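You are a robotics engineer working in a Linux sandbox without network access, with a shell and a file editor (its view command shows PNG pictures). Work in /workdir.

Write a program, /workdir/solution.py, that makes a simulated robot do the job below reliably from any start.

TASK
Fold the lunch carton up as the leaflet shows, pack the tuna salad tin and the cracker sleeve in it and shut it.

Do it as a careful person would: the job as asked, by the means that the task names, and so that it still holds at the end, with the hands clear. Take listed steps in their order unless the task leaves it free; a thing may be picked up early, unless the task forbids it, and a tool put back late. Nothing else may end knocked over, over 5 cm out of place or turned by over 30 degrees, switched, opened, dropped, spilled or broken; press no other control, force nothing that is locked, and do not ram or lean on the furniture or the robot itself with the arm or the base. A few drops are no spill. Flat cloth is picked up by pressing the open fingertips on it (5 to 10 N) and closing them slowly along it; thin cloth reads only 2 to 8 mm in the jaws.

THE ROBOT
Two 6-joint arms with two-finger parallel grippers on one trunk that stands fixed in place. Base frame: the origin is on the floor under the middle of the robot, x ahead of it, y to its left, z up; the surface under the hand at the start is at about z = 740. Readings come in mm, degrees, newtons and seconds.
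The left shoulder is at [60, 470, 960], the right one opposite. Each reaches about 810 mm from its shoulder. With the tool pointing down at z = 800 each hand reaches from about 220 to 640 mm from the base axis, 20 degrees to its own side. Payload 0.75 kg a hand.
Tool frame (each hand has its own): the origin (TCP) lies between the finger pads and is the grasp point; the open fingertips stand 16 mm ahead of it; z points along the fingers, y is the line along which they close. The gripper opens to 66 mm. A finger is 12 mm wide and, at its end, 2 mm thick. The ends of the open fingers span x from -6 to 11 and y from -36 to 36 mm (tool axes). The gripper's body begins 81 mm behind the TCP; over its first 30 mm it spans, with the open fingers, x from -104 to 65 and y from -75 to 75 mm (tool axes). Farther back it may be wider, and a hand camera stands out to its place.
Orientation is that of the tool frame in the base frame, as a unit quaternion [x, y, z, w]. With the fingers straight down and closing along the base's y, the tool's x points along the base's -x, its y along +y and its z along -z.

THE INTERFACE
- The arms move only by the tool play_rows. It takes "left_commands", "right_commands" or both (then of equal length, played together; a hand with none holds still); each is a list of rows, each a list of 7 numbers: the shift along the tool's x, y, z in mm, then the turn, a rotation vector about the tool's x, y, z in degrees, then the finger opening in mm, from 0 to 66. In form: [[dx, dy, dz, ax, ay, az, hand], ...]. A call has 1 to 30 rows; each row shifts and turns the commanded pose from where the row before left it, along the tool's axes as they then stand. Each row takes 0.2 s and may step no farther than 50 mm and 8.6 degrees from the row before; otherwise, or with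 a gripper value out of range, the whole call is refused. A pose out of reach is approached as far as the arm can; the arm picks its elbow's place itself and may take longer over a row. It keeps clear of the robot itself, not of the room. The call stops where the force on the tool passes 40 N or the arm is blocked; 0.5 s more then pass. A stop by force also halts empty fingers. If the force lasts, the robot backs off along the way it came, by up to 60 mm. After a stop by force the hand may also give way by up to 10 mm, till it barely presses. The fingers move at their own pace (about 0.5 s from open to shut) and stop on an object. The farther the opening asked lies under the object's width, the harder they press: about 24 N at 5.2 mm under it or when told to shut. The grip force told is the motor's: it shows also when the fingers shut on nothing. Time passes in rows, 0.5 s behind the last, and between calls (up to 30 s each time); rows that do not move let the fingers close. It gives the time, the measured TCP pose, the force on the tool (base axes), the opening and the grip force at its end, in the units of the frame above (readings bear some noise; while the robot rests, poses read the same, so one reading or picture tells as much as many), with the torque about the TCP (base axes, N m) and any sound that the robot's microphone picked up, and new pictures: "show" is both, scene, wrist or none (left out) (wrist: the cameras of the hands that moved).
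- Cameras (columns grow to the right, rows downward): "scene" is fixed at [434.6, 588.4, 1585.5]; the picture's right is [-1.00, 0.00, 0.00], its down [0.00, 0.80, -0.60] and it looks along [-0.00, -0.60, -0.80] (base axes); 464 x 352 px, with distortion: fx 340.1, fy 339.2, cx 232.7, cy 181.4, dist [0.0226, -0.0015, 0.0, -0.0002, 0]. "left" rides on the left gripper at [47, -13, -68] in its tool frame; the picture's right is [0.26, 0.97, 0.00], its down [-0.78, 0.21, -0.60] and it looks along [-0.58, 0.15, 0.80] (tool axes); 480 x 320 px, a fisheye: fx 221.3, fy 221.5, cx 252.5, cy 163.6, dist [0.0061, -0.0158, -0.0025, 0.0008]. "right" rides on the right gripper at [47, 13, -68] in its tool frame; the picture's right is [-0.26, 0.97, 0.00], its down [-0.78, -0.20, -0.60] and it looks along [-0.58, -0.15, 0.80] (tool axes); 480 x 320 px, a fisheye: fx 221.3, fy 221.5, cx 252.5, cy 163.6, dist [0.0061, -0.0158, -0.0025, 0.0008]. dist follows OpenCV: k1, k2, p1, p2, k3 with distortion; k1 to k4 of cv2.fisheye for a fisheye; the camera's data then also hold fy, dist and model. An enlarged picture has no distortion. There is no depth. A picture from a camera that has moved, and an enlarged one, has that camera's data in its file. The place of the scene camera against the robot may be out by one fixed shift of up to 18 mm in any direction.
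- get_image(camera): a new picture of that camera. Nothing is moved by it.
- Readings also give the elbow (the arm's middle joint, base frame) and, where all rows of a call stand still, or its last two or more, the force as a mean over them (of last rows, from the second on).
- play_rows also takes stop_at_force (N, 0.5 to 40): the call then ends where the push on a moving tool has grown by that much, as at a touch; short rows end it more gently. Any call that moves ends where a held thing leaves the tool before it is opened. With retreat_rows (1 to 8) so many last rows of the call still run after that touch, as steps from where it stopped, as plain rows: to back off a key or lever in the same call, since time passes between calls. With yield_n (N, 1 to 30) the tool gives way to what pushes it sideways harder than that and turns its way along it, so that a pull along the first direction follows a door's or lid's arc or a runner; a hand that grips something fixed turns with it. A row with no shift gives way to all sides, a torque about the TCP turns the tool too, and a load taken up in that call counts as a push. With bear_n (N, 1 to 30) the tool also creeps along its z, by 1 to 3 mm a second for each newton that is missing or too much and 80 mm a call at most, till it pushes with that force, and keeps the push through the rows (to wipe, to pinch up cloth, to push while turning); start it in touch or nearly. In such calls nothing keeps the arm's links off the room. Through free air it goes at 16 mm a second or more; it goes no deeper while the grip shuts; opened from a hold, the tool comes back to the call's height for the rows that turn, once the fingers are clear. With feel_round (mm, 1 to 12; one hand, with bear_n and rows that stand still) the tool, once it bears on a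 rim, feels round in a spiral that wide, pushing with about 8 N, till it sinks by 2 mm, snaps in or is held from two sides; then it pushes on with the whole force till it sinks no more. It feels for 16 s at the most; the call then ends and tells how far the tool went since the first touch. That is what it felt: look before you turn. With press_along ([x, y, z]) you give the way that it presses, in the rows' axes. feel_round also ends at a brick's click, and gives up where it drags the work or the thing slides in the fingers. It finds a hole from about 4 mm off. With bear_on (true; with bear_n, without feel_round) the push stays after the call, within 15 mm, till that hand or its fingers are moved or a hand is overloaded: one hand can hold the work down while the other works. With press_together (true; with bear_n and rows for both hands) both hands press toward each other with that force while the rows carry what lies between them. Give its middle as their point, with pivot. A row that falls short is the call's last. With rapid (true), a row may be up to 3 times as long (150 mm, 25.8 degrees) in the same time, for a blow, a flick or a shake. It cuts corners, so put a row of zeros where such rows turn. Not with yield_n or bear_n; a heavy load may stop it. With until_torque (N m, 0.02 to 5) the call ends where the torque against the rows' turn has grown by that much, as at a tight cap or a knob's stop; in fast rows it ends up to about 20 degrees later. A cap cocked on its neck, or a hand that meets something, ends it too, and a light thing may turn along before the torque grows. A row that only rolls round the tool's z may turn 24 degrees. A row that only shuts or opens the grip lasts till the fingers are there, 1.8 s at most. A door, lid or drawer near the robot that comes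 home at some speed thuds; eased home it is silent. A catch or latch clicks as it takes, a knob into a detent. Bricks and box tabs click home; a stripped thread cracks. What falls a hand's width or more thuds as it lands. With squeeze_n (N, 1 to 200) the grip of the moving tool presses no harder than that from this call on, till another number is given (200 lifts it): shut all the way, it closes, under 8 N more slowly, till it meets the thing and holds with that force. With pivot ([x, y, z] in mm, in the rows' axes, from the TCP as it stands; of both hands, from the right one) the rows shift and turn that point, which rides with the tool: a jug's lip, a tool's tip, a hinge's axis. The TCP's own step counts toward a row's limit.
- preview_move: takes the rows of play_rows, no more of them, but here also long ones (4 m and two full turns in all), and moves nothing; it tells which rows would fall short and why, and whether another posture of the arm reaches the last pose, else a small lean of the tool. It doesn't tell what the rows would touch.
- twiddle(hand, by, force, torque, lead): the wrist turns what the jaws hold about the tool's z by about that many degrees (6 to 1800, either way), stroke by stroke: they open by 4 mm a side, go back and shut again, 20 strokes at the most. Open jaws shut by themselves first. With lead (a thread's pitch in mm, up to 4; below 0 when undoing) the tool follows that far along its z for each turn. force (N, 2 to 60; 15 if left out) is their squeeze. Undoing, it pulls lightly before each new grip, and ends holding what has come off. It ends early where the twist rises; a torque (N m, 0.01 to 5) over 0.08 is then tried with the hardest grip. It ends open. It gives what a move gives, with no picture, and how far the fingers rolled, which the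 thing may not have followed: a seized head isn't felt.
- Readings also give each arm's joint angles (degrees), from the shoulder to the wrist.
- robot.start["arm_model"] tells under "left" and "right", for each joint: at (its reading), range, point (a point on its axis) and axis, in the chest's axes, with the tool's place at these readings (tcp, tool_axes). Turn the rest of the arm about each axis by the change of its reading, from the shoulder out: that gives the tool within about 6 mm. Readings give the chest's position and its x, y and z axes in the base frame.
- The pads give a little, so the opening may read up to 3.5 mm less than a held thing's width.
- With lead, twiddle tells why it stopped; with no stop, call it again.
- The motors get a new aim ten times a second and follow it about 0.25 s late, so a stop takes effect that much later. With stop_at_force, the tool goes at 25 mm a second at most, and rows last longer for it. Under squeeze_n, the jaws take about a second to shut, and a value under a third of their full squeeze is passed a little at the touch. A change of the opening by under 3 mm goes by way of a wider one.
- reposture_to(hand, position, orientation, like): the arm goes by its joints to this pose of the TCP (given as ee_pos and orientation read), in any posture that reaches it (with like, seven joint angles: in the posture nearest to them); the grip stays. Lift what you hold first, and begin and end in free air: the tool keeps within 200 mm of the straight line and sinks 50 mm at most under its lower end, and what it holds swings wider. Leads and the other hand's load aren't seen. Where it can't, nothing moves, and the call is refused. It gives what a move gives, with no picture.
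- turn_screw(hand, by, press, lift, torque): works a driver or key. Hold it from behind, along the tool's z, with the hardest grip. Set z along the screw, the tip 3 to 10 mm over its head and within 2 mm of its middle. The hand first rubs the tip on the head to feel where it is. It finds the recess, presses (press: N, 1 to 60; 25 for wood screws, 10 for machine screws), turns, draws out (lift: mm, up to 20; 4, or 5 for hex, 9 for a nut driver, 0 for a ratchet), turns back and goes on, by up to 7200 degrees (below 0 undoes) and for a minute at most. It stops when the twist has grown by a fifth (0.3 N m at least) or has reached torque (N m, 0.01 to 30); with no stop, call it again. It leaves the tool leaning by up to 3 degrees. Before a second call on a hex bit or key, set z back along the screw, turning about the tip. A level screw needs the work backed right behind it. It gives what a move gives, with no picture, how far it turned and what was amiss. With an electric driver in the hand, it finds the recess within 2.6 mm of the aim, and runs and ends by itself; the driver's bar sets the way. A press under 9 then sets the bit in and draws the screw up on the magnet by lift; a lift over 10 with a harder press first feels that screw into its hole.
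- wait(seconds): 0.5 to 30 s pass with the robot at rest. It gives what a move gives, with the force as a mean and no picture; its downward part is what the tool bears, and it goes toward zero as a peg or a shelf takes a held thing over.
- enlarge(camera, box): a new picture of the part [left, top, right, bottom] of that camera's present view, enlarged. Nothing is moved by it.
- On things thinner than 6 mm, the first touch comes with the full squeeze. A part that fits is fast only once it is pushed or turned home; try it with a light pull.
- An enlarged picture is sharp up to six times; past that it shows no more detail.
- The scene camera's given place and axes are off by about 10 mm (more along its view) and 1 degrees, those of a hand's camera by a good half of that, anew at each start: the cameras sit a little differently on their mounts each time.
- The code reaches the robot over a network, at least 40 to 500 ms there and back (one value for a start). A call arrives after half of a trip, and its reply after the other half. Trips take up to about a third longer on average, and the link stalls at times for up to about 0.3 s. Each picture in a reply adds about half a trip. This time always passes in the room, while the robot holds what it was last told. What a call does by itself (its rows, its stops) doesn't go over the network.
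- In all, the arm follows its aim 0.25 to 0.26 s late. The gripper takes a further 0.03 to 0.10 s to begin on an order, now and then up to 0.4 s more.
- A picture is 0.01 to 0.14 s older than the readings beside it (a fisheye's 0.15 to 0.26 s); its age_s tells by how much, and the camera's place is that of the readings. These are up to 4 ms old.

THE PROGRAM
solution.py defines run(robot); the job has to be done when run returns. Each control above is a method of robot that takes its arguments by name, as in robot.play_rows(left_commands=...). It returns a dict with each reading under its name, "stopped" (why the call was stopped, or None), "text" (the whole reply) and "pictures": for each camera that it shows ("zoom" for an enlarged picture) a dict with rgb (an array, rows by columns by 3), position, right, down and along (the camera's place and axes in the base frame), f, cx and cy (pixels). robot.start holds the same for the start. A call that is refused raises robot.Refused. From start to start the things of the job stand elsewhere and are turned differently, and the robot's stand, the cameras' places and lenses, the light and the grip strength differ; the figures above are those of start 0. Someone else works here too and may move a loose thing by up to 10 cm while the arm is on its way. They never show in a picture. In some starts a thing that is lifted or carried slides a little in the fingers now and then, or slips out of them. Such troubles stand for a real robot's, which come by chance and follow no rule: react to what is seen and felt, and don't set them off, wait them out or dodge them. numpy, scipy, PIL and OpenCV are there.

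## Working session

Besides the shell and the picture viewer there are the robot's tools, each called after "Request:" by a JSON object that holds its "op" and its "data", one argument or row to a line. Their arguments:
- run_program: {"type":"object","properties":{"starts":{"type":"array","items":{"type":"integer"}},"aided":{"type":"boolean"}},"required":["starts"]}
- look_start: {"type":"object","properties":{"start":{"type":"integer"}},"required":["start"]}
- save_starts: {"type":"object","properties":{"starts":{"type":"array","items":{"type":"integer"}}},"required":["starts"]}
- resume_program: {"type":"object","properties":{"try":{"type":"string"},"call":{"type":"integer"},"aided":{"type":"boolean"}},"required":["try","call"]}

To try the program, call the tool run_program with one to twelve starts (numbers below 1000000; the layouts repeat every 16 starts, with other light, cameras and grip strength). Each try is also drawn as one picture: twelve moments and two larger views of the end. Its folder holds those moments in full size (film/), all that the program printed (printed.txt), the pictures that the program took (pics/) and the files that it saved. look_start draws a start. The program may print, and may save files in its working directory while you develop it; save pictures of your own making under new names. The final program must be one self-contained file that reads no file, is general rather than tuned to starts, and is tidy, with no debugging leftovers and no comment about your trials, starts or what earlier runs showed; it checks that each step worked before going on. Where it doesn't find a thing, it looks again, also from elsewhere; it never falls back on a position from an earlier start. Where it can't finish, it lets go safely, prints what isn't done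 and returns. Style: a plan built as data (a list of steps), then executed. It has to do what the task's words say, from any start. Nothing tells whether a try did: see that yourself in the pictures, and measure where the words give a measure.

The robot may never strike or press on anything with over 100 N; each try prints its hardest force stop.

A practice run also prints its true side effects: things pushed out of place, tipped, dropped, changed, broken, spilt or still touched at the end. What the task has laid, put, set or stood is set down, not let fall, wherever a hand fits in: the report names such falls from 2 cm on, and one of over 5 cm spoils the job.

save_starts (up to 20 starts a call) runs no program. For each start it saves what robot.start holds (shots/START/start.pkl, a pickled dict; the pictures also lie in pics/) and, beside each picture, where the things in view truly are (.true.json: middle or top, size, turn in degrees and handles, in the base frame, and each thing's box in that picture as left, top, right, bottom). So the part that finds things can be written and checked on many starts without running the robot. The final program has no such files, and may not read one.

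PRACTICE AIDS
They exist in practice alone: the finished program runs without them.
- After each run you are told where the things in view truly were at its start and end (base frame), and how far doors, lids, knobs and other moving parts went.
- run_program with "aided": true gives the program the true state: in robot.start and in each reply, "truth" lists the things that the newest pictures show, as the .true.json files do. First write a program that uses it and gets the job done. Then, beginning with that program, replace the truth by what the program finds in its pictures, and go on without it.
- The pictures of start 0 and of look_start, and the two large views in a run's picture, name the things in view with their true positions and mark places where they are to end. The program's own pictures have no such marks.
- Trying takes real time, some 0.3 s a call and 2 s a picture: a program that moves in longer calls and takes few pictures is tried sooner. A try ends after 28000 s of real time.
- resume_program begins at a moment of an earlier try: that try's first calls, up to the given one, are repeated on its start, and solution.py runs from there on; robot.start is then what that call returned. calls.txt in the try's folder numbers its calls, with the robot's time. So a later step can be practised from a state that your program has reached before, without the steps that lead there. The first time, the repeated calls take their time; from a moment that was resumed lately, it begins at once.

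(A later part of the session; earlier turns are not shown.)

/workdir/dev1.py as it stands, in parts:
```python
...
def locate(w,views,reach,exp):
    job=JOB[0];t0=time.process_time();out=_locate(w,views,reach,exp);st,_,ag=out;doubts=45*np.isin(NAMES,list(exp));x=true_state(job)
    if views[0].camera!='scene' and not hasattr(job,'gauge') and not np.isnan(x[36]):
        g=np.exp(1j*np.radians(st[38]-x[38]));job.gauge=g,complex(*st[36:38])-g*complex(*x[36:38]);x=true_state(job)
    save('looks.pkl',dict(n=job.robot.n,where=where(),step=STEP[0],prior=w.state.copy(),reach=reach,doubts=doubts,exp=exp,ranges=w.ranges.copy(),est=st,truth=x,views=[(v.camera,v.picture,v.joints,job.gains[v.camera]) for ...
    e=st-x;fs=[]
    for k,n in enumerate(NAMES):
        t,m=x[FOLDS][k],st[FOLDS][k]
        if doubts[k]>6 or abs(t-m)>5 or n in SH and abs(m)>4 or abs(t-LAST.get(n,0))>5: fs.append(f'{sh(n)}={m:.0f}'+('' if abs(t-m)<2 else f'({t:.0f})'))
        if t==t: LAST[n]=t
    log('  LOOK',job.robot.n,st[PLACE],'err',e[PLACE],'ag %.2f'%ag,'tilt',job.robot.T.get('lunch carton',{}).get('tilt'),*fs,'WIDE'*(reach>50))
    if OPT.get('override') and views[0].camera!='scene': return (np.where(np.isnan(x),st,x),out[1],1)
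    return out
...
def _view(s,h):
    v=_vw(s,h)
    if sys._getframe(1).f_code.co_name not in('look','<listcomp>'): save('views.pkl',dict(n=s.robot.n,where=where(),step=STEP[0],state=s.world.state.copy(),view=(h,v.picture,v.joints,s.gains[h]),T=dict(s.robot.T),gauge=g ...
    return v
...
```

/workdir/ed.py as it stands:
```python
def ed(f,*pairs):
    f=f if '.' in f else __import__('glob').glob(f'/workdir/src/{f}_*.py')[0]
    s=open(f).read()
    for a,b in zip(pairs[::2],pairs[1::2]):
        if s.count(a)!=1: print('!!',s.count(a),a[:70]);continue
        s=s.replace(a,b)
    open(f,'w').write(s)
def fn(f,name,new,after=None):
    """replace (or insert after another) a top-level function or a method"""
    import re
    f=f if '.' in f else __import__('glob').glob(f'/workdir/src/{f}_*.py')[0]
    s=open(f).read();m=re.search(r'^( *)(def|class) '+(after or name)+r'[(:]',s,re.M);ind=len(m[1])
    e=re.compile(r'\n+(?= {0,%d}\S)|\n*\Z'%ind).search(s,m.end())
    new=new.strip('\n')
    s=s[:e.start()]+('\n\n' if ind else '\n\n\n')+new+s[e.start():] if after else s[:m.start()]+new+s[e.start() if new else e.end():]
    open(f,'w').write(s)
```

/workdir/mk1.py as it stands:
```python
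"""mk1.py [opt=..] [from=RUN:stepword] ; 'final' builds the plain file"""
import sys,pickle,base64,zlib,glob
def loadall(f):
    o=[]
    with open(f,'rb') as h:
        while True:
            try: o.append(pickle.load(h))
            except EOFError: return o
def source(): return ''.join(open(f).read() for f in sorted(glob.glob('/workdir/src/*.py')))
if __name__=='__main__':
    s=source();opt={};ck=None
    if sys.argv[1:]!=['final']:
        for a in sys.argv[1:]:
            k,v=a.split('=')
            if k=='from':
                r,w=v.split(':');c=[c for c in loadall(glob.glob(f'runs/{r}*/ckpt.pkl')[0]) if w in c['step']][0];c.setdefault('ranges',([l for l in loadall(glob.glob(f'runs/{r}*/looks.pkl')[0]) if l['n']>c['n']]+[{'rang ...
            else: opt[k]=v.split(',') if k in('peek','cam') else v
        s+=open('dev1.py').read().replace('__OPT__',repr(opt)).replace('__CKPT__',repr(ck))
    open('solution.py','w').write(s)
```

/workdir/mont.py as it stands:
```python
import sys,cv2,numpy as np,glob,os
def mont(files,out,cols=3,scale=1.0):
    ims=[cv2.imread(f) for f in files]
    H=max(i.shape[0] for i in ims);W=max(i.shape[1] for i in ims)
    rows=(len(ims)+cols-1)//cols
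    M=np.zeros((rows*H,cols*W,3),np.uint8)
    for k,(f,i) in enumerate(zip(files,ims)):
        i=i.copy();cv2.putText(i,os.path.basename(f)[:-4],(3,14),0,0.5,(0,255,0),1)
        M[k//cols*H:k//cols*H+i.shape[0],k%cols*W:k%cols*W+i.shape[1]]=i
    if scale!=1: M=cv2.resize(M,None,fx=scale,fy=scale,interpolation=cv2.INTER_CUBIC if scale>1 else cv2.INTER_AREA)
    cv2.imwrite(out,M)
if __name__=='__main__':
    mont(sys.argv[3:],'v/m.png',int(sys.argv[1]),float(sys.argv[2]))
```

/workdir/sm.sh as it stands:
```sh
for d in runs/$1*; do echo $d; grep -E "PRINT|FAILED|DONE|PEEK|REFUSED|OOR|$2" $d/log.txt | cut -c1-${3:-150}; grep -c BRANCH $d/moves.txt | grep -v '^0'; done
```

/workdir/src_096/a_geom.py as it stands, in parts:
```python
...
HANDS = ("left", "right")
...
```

Request:
{"op": "run_program", "data": {
  "starts": [100,101],
  "aided": true
}}

```text
start 100: the program ran to its end; ended at 4 s after 4 calls; force stops 0; side effects: none; picture: runs/098_start100/film.png
truly, at the start (base frame, mm): lunch carton middle [354.0, -33.0, 741.0], turned -53.0 degrees; tuna salad tin middle [357.0, 306.0, 749.0], turned -102.0 degrees; lunch carton inside top [357.0, -31.0, 743.0], turned -53.0 degrees; cracker sleeve middle [389.0, -297.0, 749.0], turned -64.0 degrees; lunch carton right front ear middle [352.0, -162.0, 741.0], turned to -0.0 degrees (shut 90.0, open 0.0); lunch carton right wall top middle [444.0, -153.0, 741.0], turned to -0.0 degrees (shut 90.0, open 0.0); lunch carton right outer wall middle [423.0, -125.0, 741.0], turned to -0.0 degrees (shut 90.0, open 0.0); lunch carton right inner wall middle [465.0, -180.0, 741.0], turned to -0.0 degrees (shut 90.0, open 0.0); lunch carton left lid wing middle [424.0, 138.0, 741.0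], turned to 0.0 degrees (shut 90.0, open 0.0); lunch carton left back ear middle [356.0, 95.0, 741.0], turned to 0.0 degrees (shut 90.0, open 0.0); lunch carton front wall middle [290.0, -82.0, 741.0], turned to 0.0 degrees (shut 90.0, open 0.0); lunch carton left wall top middle [264.0, 86.0, 741.0], turned to -0.0 degrees (shut 90.0, open 0.0); lunch carton left inner wall middle [244.0, 113.0, 741.0], turned to -0.0 degrees (shut 90.0, open 0.0); lunch carton right back ear middle [478.0, -67.0, 741.0], turned to 0.0 degrees (shut 90.0, open 0.0); lunch carton left outer wall middle [285.0, 58.0, 741.0], turned to -0.0 degrees (shut 90.0, open 0.0); lunch carton lid middle [482.0, 63.0, 741.0], turned to -0.0 degrees (shut 90.0, open 0.0)
truly, at the end (base frame, mm): lunch carton middle [354.0, -33.0, 741.0], turned -53.0 degrees; tuna salad tin middle [357.0, 306.0, 749.0], turned -102.0 degrees; lunch carton inside top [357.0, -31.0, 743.0], turned -53.0 degrees; cracker sleeve middle [389.0, -297.0, 749.0], turned -64.0 degrees; lunch carton right front ear middle [352.0, -162.0, 741.0], turned to -0.0 degrees (shut 90.0, open 0.0); lunch carton right wall top middle [444.0, -153.0, 741.0], turned to -0.0 degrees (shut 90.0, open 0.0); lunch carton right outer wall middle [423.0, -125.0, 741.0], turned to -0.0 degrees (shut 90.0, open 0.0); lunch carton right inner wall middle [465.0, -180.0, 741.0], turned to -0.0 degrees (shut 90.0, open 0.0); lunch carton left lid wing middle [424.0, 138.0, 741.0], turned to 0.0 degrees (shut 90.0, open 0.0); lunch carton left back ear middle [356.0, 95.0, 741.0], turned to 0.0 degrees (shut 90.0, open 0.0); lunch carton front wall middle [290.0, -82.0, 741.0], turned to 0.0 degrees (shut 90.0, open 0.0); lunch carton left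 wall top middle [264.0, 86.0, 741.0], turned to -0.0 degrees (shut 90.0, open 0.0); lunch carton left inner wall middle [244.0, 113.0, 741.0], turned to -0.0 degrees (shut 90.0, open 0.0); lunch carton left outer wall middle [285.0, 58.0, 741.0], turned to -0.0 degrees (shut 90.0, open 0.0); lunch carton right back ear middle [478.0, -67.0, 741.0], turned to 0.0 degrees (shut 90.0, open 0.0); lunch carton lid middle [482.0, 63.0, 741.0], turned to -0.0 degrees (shut 90.0, open 0.0)
truly, parts that move: lunch carton right front ear turns from 90 (shut) to 0 (open) degrees: -0 at the start, -0 to -0 on the way, -0 at the end; lunch carton right wall top turns from 90 (shut) to 0 (open) degrees: -0 at the start, -0 to -0 on the way, -0 at the end; lunch carton right outer wall turns from 90 (shut) to 0 (open) degrees: -0 at the start, -0 to -0 on the way, -0 at the end; lunch carton right inner wall turns from 90 (shut) to 0 (open) degrees: -0 at the start, -0 to -0 on the way, -0 at the end; lunch carton left lid wing turns from 90 (shut) to 0 (open) degrees: 0 at the start, 0 to 0 on the way, 0 at the end; lunch carton left back ear turns from 90 (shut) to 0 (open) degrees: 0 at the start, 0 to 0 on the way, 0 at the end; lunch carton front wall turns from 90 (shut) to 0 (open) degrees: 0 at the start, 0 to 0 on the way, 0 at the end; lunch carton left wall top turns from 90 (shut) to 0 (open) degrees: -0 at the start, -0 to -0 on the way, -0 at the end

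start 101: the program ran to its end; ended at 3 s after 4 calls; force stops 0; side effects: none; picture: runs/098_start101/film.png
truly, at the start (base frame, mm): lunch carton middle [360.0, -26.0, 741.0], turned -74.0 degrees; tuna salad tin middle [408.0, 353.0, 749.0], turned -119.0 degrees; lunch carton inside top [364.0, -25.0, 743.0], turned -74.0 degrees; cracker sleeve middle [294.0, -309.0, 749.0], turned -97.0 degrees; lunch carton right wall top middle [402.0, -170.0, 741.0], turned to -0.0 degrees (shut 90.0, open 0.0); lunch carton right inner wall middle [412.0, -202.0, 741.0], turned to -0.0 degrees (shut 90.0, open 0.0); lunch carton right outer wall middle [393.0, -136.0, 741.0], turned to -0.0 degrees (shut 90.0, open 0.0); lunch carton right front ear middle [313.0, -145.0, 741.0], turned to -0.0 degrees (shut 90.0, open 0.0); lunch carton right back ear middle [465.0, -101.0, 741.0], turned to 0.0 degrees (shut 90.0, open 0.0); lunch carton front wall middle [284.0, -48.0, 741.0], turned to 0.0 degrees (shut 90.0, open 0.0); lunch carton left wall top middle [319.0, 118.0, 741.0], turned to -0.0 degrees (shut 90.0, open 0.0); lunch carton left inner wall middle [309.0, 151.0, 741.0], turned to -0.0 degrees (shut 90.0, open 0.0); lunch carton left outer wall middle [328.0, 85.0, 741.0], turned to -0.0 degrees (shut 90.0, open 0.0); lunch carton back wall middle [438.0, -3.0, 741.0], turned to -0.0 degrees (shut 90.0, open 0.0); lunch carton left back ear middle [408.0, 94.0, 741.0], turned to 0.0 degrees (shut 90.0, open 0.0); lunch carton right lid wing middle [540.0, -72.0, 741.0], turned to 0.0 degrees (shut 90.0, open 0.0)
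truly, at the end (base frame, mm): lunch carton middle [360.0, -26.0, 741.0], turned -74.0 degrees; tuna salad tin middle [408.0, 353.0, 749.0], turned -119.0 degrees; lunch carton inside top [364.0, -25.0, 743.0], turned -74.0 degrees; cracker sleeve middle [294.0, -309.0, 749.0], turned -97.0 degrees; lunch carton right wall top middle [402.0, -170.0, 741.0], turned to -0.0 degrees (shut 90.0, open 0.0); lunch carton right inner wall middle [412.0, -202.0, 741.0], turned to -0.0 degrees (shut 90.0, open 0.0); lunch carton right outer wall middle [393.0, -136.0, 741.0], turned to -0.0 degrees (shut 90.0, open 0.0); lunch carton right front ear middle [313.0, -145.0, 741.0], turned to -0.0 degrees (shut 90.0, open 0.0); lunch carton right back ear middle [465.0, -101.0, 741.0], turned to 0.0 degrees (shut 90.0, open 0.0); lunch carton front wall middle [284.0, -48.0, 741.0], turned to 0.0 degrees (shut 90.0, open 0.0); lunch carton left wall top middle [319.0, 118.0, 741.0], turned to -0.0 degrees (shut 90.0, open 0.0); lunch carton left inner wall middle [309.0, 151.0, 741.0], turned to -0.0 degrees (shut 90.0, open 0.0); lunch carton left outer wall middle [328.0, 85.0, 741.0], turned to -0.0 degrees (shut 90.0, open 0.0); lunch carton back wall middle [438.0, -3.0, 741.0], turned to -0.0 degrees (shut 90.0, open 0.0); lunch carton left back ear middle [408.0, 94.0, 741.0], turned to 0.0 degrees (shut 90.0, open 0.0); lunch carton right lid wing middle [540.0, -72.0, 741.0], turned to 0.0 degrees (shut 90.0, open 0.0)
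truly, parts that move: lunch carton right wall top turns from 90 (shut) to 0 (open) degrees: -0 at the start, -0 to -0 on the way, -0 at the end; lunch carton right inner wall turns from 90 (shut) to 0 (open) degrees: -0 at the start, -0 to -0 on the way, -0 at the end; lunch carton right outer wall turns from 90 (shut) to 0 (open) degrees: -0 at the start, -0 to -0 on the way, -0 at the end; lunch carton right front ear turns from 90 (shut) to 0 (open) degrees: -0 at the start, -0 to -0 on the way, -0 at the end; lunch carton right back ear turns from 90 (shut) to 0 (open) degrees: 0 at the start, 0 to 0 on the way, 0 at the end; lunch carton front wall turns from 90 (shut) to 0 (open) degrees: 0 at the start, 0 to 0 on the way, 0 at the end; lunch carton left wall top turns from 90 (shut) to 0 (open) degrees: -0 at the start, -0 to -0 on the way, -0 at the end; lunch carton left inner wall turns from 90 (shut) to 0 (open) degrees: -0 at the start, -0 to -0 on the way, -0 at the end
```

```bash
cd /workdir; tail -4 runs/098_start100/log.txt | cut -c1-150; python3 - <<'E'
from ed import *
ed('dev1.py',"not in('look','<listcomp>'):","not in('look','<listcomp>') and h in HANDS:","if views[0].camera!='scene' and not hasattr","if reach!=130 and not hasattr")
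E
python3 mk1.py until=ear peek=raise_back:16,raise_back:17,raise_back:18 cam=left,scene
```

```text
    return self.reply[hand + "_finger_gap"]
           ~~~~~~~~~~^^^^^^^^^^^^^^^^^^^^^^
KeyError: 'scene_finger_gap'
```

Request:
{"op": "run_program", "data": {
  "starts": [100,101],
  "aided": true
}}

```text
start 100: the program ran to its end; ended at 408 s after 193 calls; force stops 0; side effects: none; picture: runs/099_start100/film.png
truly, at the start (base frame, mm): lunch carton middle [354.0, -33.0, 741.0], turned -53.0 degrees; tuna salad tin middle [357.0, 306.0, 749.0], turned -102.0 degrees; lunch carton inside top [357.0, -31.0, 743.0], turned -53.0 degrees; cracker sleeve middle [389.0, -297.0, 749.0], turned -64.0 degrees; lunch carton right front ear middle [352.0, -162.0, 741.0], turned to -0.0 degrees (shut 90.0, open 0.0); lunch carton right wall top middle [444.0, -153.0, 741.0], turned to -0.0 degrees (shut 90.0, open 0.0); lunch carton right outer wall middle [423.0, -125.0, 741.0], turned to -0.0 degrees (shut 90.0, open 0.0); lunch carton right inner wall middle [465.0, -180.0, 741.0], turned to -0.0 degrees (shut 90.0, open 0.0); lunch carton left lid wing middle [424.0, 138.0, 741.0], turned to 0.0 degrees (shut 90.0, open 0.0); lunch carton left back ear middle [356.0, 95.0, 741.0], turned to 0.0 degrees (shut 90.0, open 0.0); lunch carton front wall middle [290.0, -82.0, 741.0], turned to 0.0 degrees (shut 90.0, open 0.0); lunch carton left wall top middle [264.0, 86.0, 741.0], turned to -0.0 degrees (shut 90.0, open 0.0); lunch carton left inner wall middle [244.0, 113.0, 741.0], turned to -0.0 degrees (shut 90.0, open 0.0); lunch carton right back ear middle [478.0, -67.0, 741.0], turned to 0.0 degrees (shut 90.0, open 0.0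); lunch carton left outer wall middle [285.0, 58.0, 741.0], turned to -0.0 degrees (shut 90.0, open 0.0); lunch carton lid middle [482.0, 63.0, 741.0], turned to -0.0 degrees (shut 90.0, open 0.0)
truly, at the end (base frame, mm): lunch carton middle [370.0, 1.0, 742.0], turned -70.0 degrees; tuna salad tin middle [357.0, 306.0, 749.0], turned -102.0 degrees; lunch carton inside top [374.0, 3.0, 743.0], turned -70.0 degrees; cracker sleeve middle [389.0, -297.0, 749.0], turned -64.0 degrees; lunch carton left lid wing middle [395.0, 111.0, 851.0], turned to 0.1 degrees (shut 90.0, open 0.0); lunch carton right lid wing middle [460.0, -67.0, 851.0], turned to 0.3 degrees (shut 90.0, open 0.0); lunch carton tuck flap middle [434.0, 25.0, 926.0], turned to 0.2 degrees (shut 90.0, open 0.0); lunch carton lid middle [427.0, 22.0, 851.0], turned to 1.2 degrees (shut 90.0, open 0.0); lunch carton left front ear middle [284.0, 77.0, 771.0], turned to -13.8 degrees (shut 90.0, open 0.0); lunch carton left back ear middle [385.0, 115.0, 771.0], turned to -1.4 degrees (shut 90.0, open 0.0); lunch carton right front ear middle [352.0, -112.0, 771.0], turned to -13.8 degrees (shut 90.0, open 0.0); lunch carton right back ear middle [454.0, -76.0, 771.0], turned to -1.4 degrees (shut 90.0, open 0.0); lunch carton left wall top middle [319.0, 142.0, 742.0], turned to 0.5 degrees (shut 90.0, open 0.0); lunch carton left outer wall middle [331.0, 109.0, 741.0], turned to -0.0 degrees (shut 90.0, open 0.0); lunch carton left inner wall middle [307.0, 174.0, 742.0], turned to -0.0 degrees (shut 90.0, open 0.0); lunch carton right wall top middle [421.0, -140.0, 742.0], turned to 1.2 degrees (shut 90.0, open 0.0)
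truly, parts that move: lunch carton right front ear turns from 90 (shut) to 0 (open) degrees: -0 at the start, -29.4 to 0.1 on the way, -13.8 at the end; lunch carton right wall top turns from 90 (shut) to 0 (open) degrees: -0 at the start, -0 to 2.3 on the way, 1.2 at the end; lunch carton right outer wall turns from 90 (shut) to 0 (open) degrees: -0 at the start, -0.1 to 5.6 on the way, -0 at the end; lunch carton right inner wall turns from 90 (shut) to 0 (open) degrees: -0 at the start, -0 to 0.7 on the way, 0.6 at the end; lunch carton left lid wing turns from 90 (shut) to 0 (open) degrees: 0 at the start, 0 to 0.1 on the way, 0.1 at the end; lunch carton left back ear turns from 90 (shut) to 0 (open) degrees: 0 at the start, -12.9 to 0.4 on the way, -1.4 at the end; lunch carton front wall turns from 90 (shut) to 0 (open) degrees: 0 at the start, 0 to 147.4 on the way, 87.6 at the end; lunch carton left wall top turns from 90 (shut) to 0 (open) degrees: -0 at the start, -0 to 0.9 on the way, 0.5 at the end

start 101: the program ran to its end; ended at 583 s after 282 calls; force stops 0; side effects: none; picture: runs/099_start101/film.png
truly, at the start (base frame, mm): lunch carton middle [360.0, -26.0, 741.0], turned -74.0 degrees; tuna salad tin middle [408.0, 353.0, 749.0], turned -119.0 degrees; lunch carton inside top [364.0, -25.0, 743.0], turned -74.0 degrees; cracker sleeve middle [294.0, -309.0, 749.0], turned -97.0 degrees; lunch carton right wall top middle [402.0, -170.0, 741.0], turned to -0.0 degrees (shut 90.0, open 0.0); lunch carton right inner wall middle [412.0, -202.0, 741.0], turned to -0.0 degrees (shut 90.0, open 0.0); lunch carton right outer wall middle [393.0, -136.0, 741.0], turned to -0.0 degrees (shut 90.0, open 0.0); lunch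 carton right front ear middle [313.0, -145.0, 741.0], turned to -0.0 degrees (shut 90.0, open 0.0); lunch carton right back ear middle [465.0, -101.0, 741.0], turned to 0.0 degrees (shut 90.0, open 0.0); lunch carton front wall middle [284.0, -48.0, 741.0], turned to 0.0 degrees (shut 90.0, open 0.0); lunch carton left wall top middle [319.0, 118.0, 741.0], turned to -0.0 degrees (shut 90.0, open 0.0); lunch carton left inner wall middle [309.0, 151.0, 741.0], turned to -0.0 degrees (shut 90.0, open 0.0); lunch carton left outer wall middle [328.0, 85.0, 741.0], turned to -0.0 degrees (shut 90.0, open 0.0); lunch carton back wall middle [438.0, -3.0, 741.0], turned to -0.0 degrees (shut 90.0, open 0.0); lunch carton left back ear middle [408.0, 94.0, 741.0], turned to 0.0 degrees (shut 90.0, open 0.0); lunch carton right lid wing middle [540.0, -72.0, 741.0], turned to 0.0 degrees (shut 90.0, open 0.0)
truly, at the end (base frame, mm): lunch carton middle [367.0, 9.0, 742.0], turned -70.0 degrees; tuna salad tin middle [408.0, 353.0, 749.0], turned -119.0 degrees; lunch carton inside top [371.0, 10.0, 743.0], turned -70.0 degrees; cracker sleeve middle [294.0, -309.0, 749.0], turned -97.0 degrees; lunch carton left lid wing middle [391.0, 119.0, 851.0], turned to 0.3 degrees (shut 90.0, open 0.0); lunch carton right lid wing middle [457.0, -59.0, 851.0], turned to 1.1 degrees (shut 90.0, open 0.0); lunch carton tuck flap middle [431.0, 33.0, 926.0], turned to 0.3 degrees (shut 90.0, open 0.0); lunch carton lid middle [424.0, 30.0, 851.0], turned to 1.3 degrees (shut 90.0, open 0.0); lunch carton right front ear middle [350.0, -105.0, 771.0], turned to -11.7 degrees (shut 90.0, open 0.0); lunch carton left front ear middle [280.0, 84.0, 771.0], turned to -11.7 degrees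 (shut 90.0, open 0.0); lunch carton left back ear middle [381.0, 122.0, 771.0], turned to -1.3 degrees (shut 90.0, open 0.0); lunch carton right back ear middle [452.0, -67.0, 771.0], turned to -1.3 degrees (shut 90.0, open 0.0); lunch carton left wall top middle [314.0, 149.0, 742.0], turned to 0.2 degrees (shut 90.0, open 0.0); lunch carton right wall top middle [419.0, -131.0, 742.0], turned to 1.2 degrees (shut 90.0, open 0.0); lunch carton left outer wall middle [327.0, 117.0, 741.0], turned to -0.0 degrees (shut 90.0, open 0.0); lunch carton right outer wall middle [407.0, -99.0, 741.0], turned to -0.0 degrees (shut 90.0, open 0.0)
truly, parts that move: lunch carton right wall top turns from 90 (shut) to 0 (open) degrees: -0 at the start, -0.1 to 2.4 on the way, 1.2 at the end; lunch carton right inner wall turns from 90 (shut) to 0 (open) degrees: -0 at the start, -0.1 to 0.7 on the way, 0.6 at the end; lunch carton right outer wall turns from 90 (shut) to 0 (open) degrees: -0 at the start, -0.2 to 5.7 on the way, -0 at the end; lunch carton right front ear turns from 90 (shut) to 0 (open) degrees: -0 at the start, -26.2 to 0.2 on the way, -11.7 at the end; lunch carton right back ear turns from 90 (shut) to 0 (open) degrees: 0 at the start, -12.6 to 3.8 on the way, -1.3 at the end; lunch carton front wall turns from 90 (shut) to 0 (open) degrees: 0 at the start, 0 to 145.8 on the way, 86.6 at the end; lunch carton left wall top turns from 90 (shut) to 0 (open) degrees: -0 at the start, -0.2 to 0.4 on the way, 0.2 at the end; lunch carton left inner wall turns from 90 (shut) to 0 (open) degrees: -0 at the start, -0.2 to -0 on the way, -0.2 at the end
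```

```bash
cd /workdir; sh sm.sh 099 "STEP|LOOK" 140; grep -E "raise_back:1[3-9]" runs/099_start101/moves.txt | cut -c1-130
```

```text
runs/099_start100
STEP find the blank 2 1.9
  LOOK 8 [347.7   9.6  37.7] err [-6.3 42.9  0.7] ag 0.52 tilt 0 WIDE
  LOOK 8 [368.2 -38.2  40.3] err [14.1 -4.9  3.3] ag 0.92 tilt 0 WIDE
  LOOK 8 [338.  -27.   40.2] err [-16.    6.3   3.3] ag 0.81 tilt 0 WIDE
STEP square the blank 88 153.0
  LOOK 99 [353.2 -31.4  37.3] err [0. 0. 0.] ag 0.87 tilt 0 
  LOOK 114 [386.3   0.5   3.8] err [0.4 0.4 0.1] ag 0.88 tilt 0 
STEP raise the front wall 114 211.9
  LOOK 123 [386.6   0.2   3.9] err [0.5 0.  0.1] ag 0.74 tilt 0 
  LOOK 136 [390.6   0.3   4.7] err [ 0.6 -0.7  0.2] ag 0.61 tilt 0 F=31 
  LOOK 148 [390.5   2.5   4.5] err [0.5 0.5 0. ] ag 0.74 tilt 0 F=87 lfe=-14 rfe=-14 
STEP raise the back wall 148 292.6
  LOOK 159 [371.4   5.6  20. ] err [-0.5  0.3 -0.2] ag 0.75 tilt 0 F=87 
   PEEK 163 raise_back:16 [370.8   4.1  20.7] 7 zB=49 zT=69 zlw=58 F=54.3
   PEEK 166 raise_back:17 [370.2   4.1  20.6] 7 zB=48 zT=67 zlw=57 zrw=59
   PEEK 169 raise_back:18 [372.    6.2  19.7] 5 zB=14 zT=31 zlw=23 zrw=23 F=93.1
  LOOK 193 [369.1   3.3  20.2] err [0.1 0.  0.2] ag 0.63 tilt 0 F=86(nan) B=84(nan) 
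STEP fold the left front ear in 193 407.2
runs/099_start101
STEP find the blank 2 1.8
  LOOK 8 [350.2 -28.4  15.9] err [-10.1  -2.4  -0.5] ag 0.93 tilt 0 WIDE
  LOOK 8 [377.6 -11.7  12.6] err [17.3 14.3 -3.7] ag 0.56 tilt 0 WIDE
  LOOK 8 [368.3 -43.4  16.5] err [  7.9 -17.4   0.2] ag 0.45 tilt 0 WIDE
STEP square the blank 88 145.0
  LOOK 99 [361.7 -25.4  16.4] err [0. 0. 0.] ag 0.85 tilt 0 
  LOOK 114 [383.2   5.6   4.1] err [-0.1 -0.2  0. ] ag 0.86 tilt 0 
STEP raise the front wall 114 194.1
  LOOK 122 [383.1   5.6   4.1] err [-0.2 -0.2  0. ] ag 0.74 tilt 0 
  LOOK 133 [387.1   5.8   5.1] err [-0.1 -0.8  0.2] ag 0.77 tilt 0 F=-0 
  LOOK 146 [390.3   5.9   5.9] err [ 0.1 -0.7  0.1] ag 0.75 tilt 0 F=-0 
  LOOK 156 [393.2   6.2   7. ] err [ 0.  -0.7  0.2] ag 0.74 tilt 0 F=0 
  LOOK 166 [397.6   7.4   8.1] err [-0.1 -0.5  0.2] ag 0.70 tilt 0 F=29 
  LOOK 178 [397.9   9.5   7.9] err [-0.1  0.1 -0.1] ag 0.74 tilt 0 F=86 lfe=-12 rfe=-12 
STEP raise the back wall 178 343.4
  LOOK 190 [370.7   9.7  20.3] err [ 0.3 -0.8 -0.1] ag 0.75 tilt 0 F=86 
   PEEK 194 raise_back:16 [369.   10.4  20.8] 7 zB=51 zT=70 zlw=59 F=53.9
   PEEK 197 raise_back:17 [368.6  10.3  21. ] 7 zB=51 zT=70 zlw=59 zrw=62
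   PEEK 200 raise_back:18 [370.3  10.8  19.8] 5 zB=15 zT=33 zlw=25 zrw=24 F=93.1
  LOOK 224 [368.1   9.6  19.7] err [-0.3 -0.3 -0. ] ag 0.75 tilt 0 F=85 B=0 
PRINT Trying to raise the back wall: the back crease stands at 0 degrees
  LOOK 236 [368.3   9.4  19.7] err [-0.1 -0.5 -0. ] ag 0.75 tilt 0 F=85 B=0 
  LOOK 248 [370.   10.9  20.3] err [-0.4  0.   0.2] ag 0.76 tilt 0 F=86 
   PEEK 252 raise_back:16 [369.7  10.6  20.7] 7 zB=50 zT=69 zlw=58 F=53.5
   PEEK 255 raise_back:17 [369.3  10.3  21.2] 7 zB=49 zT=67 zlw=57 zrw=61
   PEEK 258 raise_back:18 [370.6  10.8  20.1] 5 zB=14 zT=30 zlw=23 zrw=22 F=92.5
  LOOK 282 [368.3   8.9  20.5] err [-0.  -0.6  0.2] ag 0.69 tilt 0 F=85(nan) B=83(nan) lbe=-7(-1) 
STEP fold the left front ear in 282 582.9
191 raise_back:14 l at [232.6  85.2  47. ] miss [2.8 0.6 4.3] F [-4.1  4.4  4.6] g 66.1 
192 raise_back:16 r at [-80.3 -34.8  65.6] miss [-1.5  0.2 -1.7] F [ 4.8  1.3 -5.9] g 2.2 
195 raise_back:17 l at [229.7  25.7  45.9] miss [-0.1  1.1  3.1] F [-5.2  6.   2.8] g 66.1 
198 raise_back:18 r at [-51.1 -35.1  44.8] miss [-0.  -0.8  0.3] F [-5.  -2.3  2.5] g 2.2 
249 raise_back:14 l at [230.3  85.9  42.3] miss [ 0.5  1.3 -0.5] F [-3.5  3.2  3.4] g 66.1 
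250 raise_back:16 r at [-79.  -36.6  64.7] miss [-0.3 -1.6 -2.7] F [ 3.6  1.4 -6.3] g 2.2 
253 raise_back:17 l at [230.4  24.5  43.7] miss [ 0.6 -0.   0.9] F [-4.9  6.1  2.4] g 66.1 
256 raise_back:18 r at [-50.3 -36.2  44.4] miss [ 0.6 -0.6 -0.1] F [-6.2 -1.2  1.6] g 2.2 
```

```bash
cd /workdir; awk '$1>=199 && $1<=218 || $1>=257 && $1<=276' runs/099_start101/moves.txt | cut -c1-130; sed -n 1,50p src/b_carton.py; P=runs/099_start101/pics; ls $P | grep png | sed -n '/^19[0-9]/,/^26/p' | tr '\n' ' '
```

```text
201 let_go:5 r at [-51.  -35.1  44.7] miss [ 0.  -0.8  0.3] F [-5.3 -2.3  1.6] g 2.2 
202 let_go:6 r at [-50.5 -34.7  45.1] miss [ 0.6 -0.5  0.7] F [-1.9 -0.9  1.4] g 40.0 
203 let_go:7 r at [-52.5 -94.5  94.9] miss [ 0.6  1.  -1. ] F [ 6.1  2.  -4.4] g 40.0 
204 travel:5 r at [  -9.5 -136.7  190.8] miss [ 0.5 -1.7  0.8] F [-7.  -3.7 -0.2] g 66.1 
205 press:3 r at [  10.1 -134.3   14.3] miss [0.1 1.7 0.3] F [-6.1 -1.   3.2] g 0.0 
209 press:5 r at [   9.9 -137.6    7.6] miss [-0.1 -1.6  2.6] F [-7.3 -3.3 27. ] g 0.0 
212 raise_back:21 l at [15.  12.8 52.7] miss [2.  0.6 2.1] F [-1.2  6.7  2.5] g 66.1 
213 raise_back:22 l at [ 8.  11.7 44.9] miss [ 1.  -0.5  2.3] F [ 1.5 -1.   1.9] g 66.1 
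216 raise_back:25 l at [107.3  24.7 199.9] miss [1.  0.1 0.2] F [-3.6  5.6 -0.4] g 66.1 
217 raise_back:26 l at [107.2 142.6 204. ] miss [ 0.9 -2.   4.2] F [ 3.4 -4.6 -1.9] g 66.1 
218 let_go:9 r at [   8.3 -194.2   89.8] miss [-1.7 -1.7 -1.8] F [ 5.7  0.8 -3.8] g 0.0 
259 let_go:5 r at [-50.1 -36.3  44.2] miss [ 0.8 -0.7 -0.2] F [-6.2 -1.4  2.3] g 2.2 
260 let_go:6 r at [-50.9 -36.2  44.1] miss [-0.  -0.6 -0.3] F [-5.2 -1.6  1.9] g 40.0 
261 let_go:7 r at [-52.6 -98.3  94.6] miss [ 0.4 -1.4 -1.2] F [ 5.2  1.5 -3.3] g 40.0 
262 travel:5 r at [  -7.8 -136.9  190.2] miss [ 2.2 -1.9  0.2] F [-7.7 -3.3  0. ] g 66.1 
263 press:3 r at [   8.8 -136.4   14. ] miss [-1.2 -0.4  0. ] F [-5.2 -1.6  3.4] g 0.0 
267 press:5 r at [  11.  -136.1    7.3] miss [ 1.  -0.1  2.3] F [-3.9 -3.3 26.4] g 0.0 
270 raise_back:21 l at [20.2 10.  54.1] miss [ 7.2 -2.2  3.6] F [0.4 3.2 4.2] g 65.8 
271 raise_back:22 l at [22.1 10.2 50.3] miss [15.1 -2.   7.7] F [ 3.7 -0.8  6.1] g 65.5 
274 raise_back:25 l at [105.6  24.1 198.1] miss [-0.7 -0.4 -1.7] F [-3.1  5.7 -0.2] g 66.1 
275 raise_back:26 l at [109.2 142.6 201.3] miss [ 2.9 -2.   1.5] F [ 3.4 -5.5 -1.9] g 66.1 
276 let_go:9 r at [  11.1 -194.5   88.1] miss [ 1.1 -1.9 -3.5] F [ 4.   1.1 -4. ] g 0.0 


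# ------------------------------------------------------------ carton model
# Carton frame: u toward the lid, v to the left, z up from the table, origin under the floor's middle.

HALF_CARD = 1.45
WALL_U, SIDE_V, EAR_V, WING_V, WALL_HEIGHT, LID_LENGTH = 48.9, 83.3, 80.0, 72.0, 63.5, 94.0


def carton_panels():
    """For each panel: parent, a point of its crease, the crease's axis and its flat outline."""
    def both_sides(half):
        return half + [(u, -v) for u, v in reversed(half)]

    panels = {
        "floor": (None, (0, 0), Y, both_sides([(-48.9, 83.3), (48.9, 83.3)])),
        "front": ("floor", (-48.9, 0), Y, both_sides(
            [(-101, 3), (-105.5, 9), (-111.1, 10.5), (-111.1, 80), (-48.9, 80)])),
        "back": ("floor", (48.9, 0), -Y, both_sides([(48.9, 80), (112.4, 80)])),
        "lid": ("back", (112.4, 0), -Y, both_sides([(112.4, 72), (206.4, 72)])),
        "tuck": ("lid", (206.4, 0), -Y, both_sides(
            [(206.4, 67.5), (241, 67.4), (249.2, 65.7), (256.1, 61.1), (261, 54.3), (263.1, 46)])),
    }
    ear = [(52.3, 80), (52.5, 120), (56, 124.1), (94, 124.1), (108.4, 99), (109.8, 80)]
    for side, s in SIGN.items():
        flaps = {
            "front ear": ("front", 80, [(-u, v) for u, v in ear]),
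            "back ear": ("back", 80, ear),
            "outer": ("floor", 83.3, [(-48.9, 83.3), (-49.6, 88), (-50.2, 146.4),
                                      (50.2, 146.4), (49.6, 88), (48.9, 83.3)]),
            "top": (side + " outer", 146.4, [(-46, 146.4), (-46, 153.1), (46, 153.1), (46, 146.4)]),
            "inner": (side + " top", 153.1, [(-46, 153.1), (-43.5, 212.3), (-11, 212.3), (-9, 217),
                                             (9, 217), (11, 212.3), (43.5, 212.3), (46, 153.1)]),
            "wing": ("lid", 72, [(115, 72), (117, 84), (123.7, 97), (137, 112.1),
                                 (154.5, 125.2), (181, 125.2), (200, 72)]),
        }
        for name, (parent, crease, outline) in flaps.items():
            panels[side + " " + name] = (parent, (0, s * crease), s * X, [(u, s * v) for u, v in outline])
    return panels


PANELS = carton_panels()
NAMES = list(PANELS)
PARENT = [NAMES.index(p[0]) if p[0] else -1 for p in PANELS.values()]
CREASE_POINT = np.array([[*p[1], HALF_CARD] for p in PANELS.values()])
CREASE_AXIS = np.array([p[2] for p in PANELS.values()])


def blank_cells(flat):
    """Row and column of flat points in the half-millimetre map of the blank."""
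195_left.png 197_right.png 209_left.png 211_right.png 222_left.png 224_right.png 227_left.png 228_scene.png 230_left.png 231_scene.png 233_left.png 234_scene.png 258_left.png 260_right.png 
```

```bash
cd /workdir; python3 mk1.py once=1 until=ear peek=raise_back:16,raise_back:17,raise_back:18,press:5 split=raise_back:21 cam=left,scene "from=099_start101:back wall"; sed -n '176,181p' runs/099_start101/calls.txt | cut -c1-100
```

```text
resume 099_start101 178 raise the back wall
176 342.0 s get_image
177 343.4 s wait
178 343.7 s get_image
179 348.6 s play_rows
180 350.2 s play_rows
181 351.1 s play_rows
```

Request:
{"op": "resume_program", "data": {
  "try": "099_start101",
  "call": 178,
  "aided": true
}}

```text
start 101: the program ran to its end; ended at 465 s after 67 calls; force stops 0; side effects: none; picture: runs/100_start101/film.png
truly, at the start (base frame, mm): lunch carton middle [360.0, -26.0, 741.0], turned -74.0 degrees; tuna salad tin middle [408.0, 353.0, 749.0], turned -119.0 degrees; lunch carton inside top [364.0, -25.0, 743.0], turned -74.0 degrees; cracker sleeve middle [294.0, -309.0, 749.0], turned -97.0 degrees; lunch carton right wall top middle [402.0, -170.0, 741.0], turned to -0.0 degrees (shut 90.0, open 0.0); lunch carton right inner wall middle [412.0, -202.0, 741.0], turned to -0.0 degrees (shut 90.0, open 0.0); lunch carton right outer wall middle [393.0, -136.0, 741.0], turned to -0.0 degrees (shut 90.0, open 0.0); lunch carton right front ear middle [313.0, -145.0, 741.0], turned to -0.0 degrees (shut 90.0, open 0.0); lunch carton right back ear middle [465.0, -101.0, 741.0], turned to 0.0 degrees (shut 90.0, open 0.0); lunch carton front wall middle [284.0, -48.0, 741.0], turned to 0.0 degrees (shut 90.0, open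 0.0); lunch carton left wall top middle [319.0, 118.0, 741.0], turned to -0.0 degrees (shut 90.0, open 0.0); lunch carton left inner wall middle [309.0, 151.0, 741.0], turned to -0.0 degrees (shut 90.0, open 0.0); lunch carton left outer wall middle [328.0, 85.0, 741.0], turned to -0.0 degrees (shut 90.0, open 0.0); lunch carton back wall middle [438.0, -3.0, 741.0], turned to -0.0 degrees (shut 90.0, open 0.0); lunch carton left back ear middle [408.0, 94.0, 741.0], turned to 0.0 degrees (shut 90.0, open 0.0); lunch carton right lid wing middle [540.0, -72.0, 741.0], turned to 0.0 degrees (shut 90.0, open 0.0)
truly, at the end (base frame, mm): lunch carton middle [366.0, 8.0, 742.0], turned -70.0 degrees; tuna salad tin middle [408.0, 353.0, 749.0], turned -119.0 degrees; lunch carton inside top [370.0, 9.0, 743.0], turned -70.0 degrees; cracker sleeve middle [294.0, -309.0, 749.0], turned -97.0 degrees; lunch carton left lid wing middle [393.0, 119.0, 851.0], turned to 0.4 degrees (shut 90.0, open 0.0); lunch carton right lid wing middle [459.0, -59.0, 851.0], turned to 0.1 degrees (shut 90.0, open 0.0); lunch carton tuck flap middle [434.0, 33.0, 926.0], turned to 0.2 degrees (shut 90.0, open 0.0); lunch carton lid middle [426.0, 30.0, 851.0], turned to 1.2 degrees (shut 90.0, open 0.0); lunch carton right front ear middle [349.0, -106.0, 771.0], turned to -11.8 degrees (shut 90.0, open 0.0); lunch carton left front ear middle [280.0, 83.0, 771.0], turned to -11.8 degrees (shut 90.0, open 0.0); lunch carton left back ear middle [381.0, 121.0, 771.0], turned to -0.8 degrees (shut 90.0, open 0.0); lunch carton right back ear middle [452.0, -69.0, 771.0], turned to -0.8 degrees (shut 90.0, open 0.0); lunch carton right wall top middle [418.0, -133.0, 742.0], turned to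 1.2 degrees (shut 90.0, open 0.0); lunch carton left wall top middle [314.0, 148.0, 742.0], turned to 0.1 degrees (shut 90.0, open 0.0); lunch carton right outer wall middle [406.0, -100.0, 742.0], turned to -0.0 degrees (shut 90.0, open 0.0); lunch carton left outer wall middle [326.0, 115.0, 742.0], turned to 0.0 degrees (shut 90.0, open 0.0)
truly, parts that move: lunch carton right wall top turns from 90 (shut) to 0 (open) degrees: -0 at the start, -0.1 to 2.9 on the way, 1.2 at the end; lunch carton right inner wall turns from 90 (shut) to 0 (open) degrees: -0 at the start, -0.1 to 0.8 on the way, 0.8 at the end; lunch carton right outer wall turns from 90 (shut) to 0 (open) degrees: -0 at the start, -0.2 to 7.6 on the way, -0 at the end; lunch carton right front ear turns from 90 (shut) to 0 (open) degrees: -0 at the start, -26.2 to 0.2 on the way, -11.8 at the end; lunch carton right back ear turns from 90 (shut) to 0 (open) degrees: 0 at the start, -9.2 to 5.9 on the way, -0.8 at the end; lunch carton front wall turns from 90 (shut) to 0 (open) degrees: 0 at the start, 0 to 145.8 on the way, 86.7 at the end; lunch carton left wall top turns from 90 (shut) to 0 (open) degrees: -0 at the start, -0 to 0.4 on the way, 0.1 at the end; lunch carton left inner wall turns from 90 (shut) to 0 (open) degrees: -0 at the start, -0 to -0 on the way, -0 at the end
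```

```bash
cd /workdir; cat runs/100_start101/log.txt | cut -c1-130; P=runs/100_start101/pics; ls $P | grep png | tr '\n' ' '; python3 mont.py 4 0.7 $(ls $P/*_left.png | sed -n '4,11p')
```

```text
STEP raise the back wall 178 0
  LOOK 190 [372.1   9.6  19.9] err [-0.2 -0.   0. ] ag 0.77 tilt 0 F=86 
   PEEK 194 raise_back:16 [371.5   9.6  20.4] 7 zB=49 zT=68 zlw=57 F=53.9
   PEEK 197 raise_back:17 [371.1   9.6  20.5] 7 zB=49 zT=68 zlw=57 zrw=61
   PEEK 200 raise_back:18 [371.2   9.9  19.3] 5 zB=15 zT=33 zlw=24 zrw=24 F=93.3
   PEEK 210 press:5 [370.3   9.3  19.7] 5 F=86.8 B=4.1 L=2.6 rbe=3.8 ro=4.4 rt=2.0
   PEEK 213 raise_back:21 [370.7   8.7  19.5] 7 zB=16 zT=51 zlw=44 zrw=21 B=8.5 L=5.7 rbe=5.9 ro=7.0
      miss [ 1.6  2.3 -4.3] 66.1
   PEEK 216 raise_back:21 [370.7   8.2  19.6] 9 zB=29 zT=114 zlw=85 zrw=55 B=24.4 L=12.1
      miss [ 5.7  3.8 -3.3] 66.1
   PEEK 219 raise_back:21 [370.4   8.7  19.8] 7 zB=38 zT=171 zlw=116 zrw=92 B=51.1 rbe=-0.9
      miss [ 5.7  1.5 -0.3] 66.1
   PEEK 222 raise_back:21 [370.3   8.8  19.8] 6 zB=41 zT=193 zlw=128 zrw=108 B=77.5 L=9.6 rbe=-5.6
      miss [5.7 2.3 0.1] 66.1
   PEEK 225 raise_back:21 [370.3   8.8  19.8] 6 zB=41 zT=185 zlw=125 zrw=105 B=102.7 rbe=-7.8
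      miss [5.2 1.  1.3] 66.1
   PEEK 228 raise_back:21 [370.3   9.3  19.7] 3 zB=32 zT=146 zlw=97 zrw=85 B=126.9 L=6.2 rbe=-4.1 ro=3.3
      miss [5.1 0.2 1.2] 66.1
   PEEK 232 raise_back:21 [370.3   9.6  20. ] 0 zB=24 zT=122 zlw=75 zrw=75 B=135.5 rbe=-1.5 ro=-0.2
      miss [4.1 0.8 2.4] 65.8
  LOOK 245 [367.7   7.4  20.4] err [ 0.3 -0.9  0.1] ag 0.67 tilt 0 F=85(nan) B=82(nan) lbe=-7(-1) 
STEP fold the left front ear in 245 465.0
```

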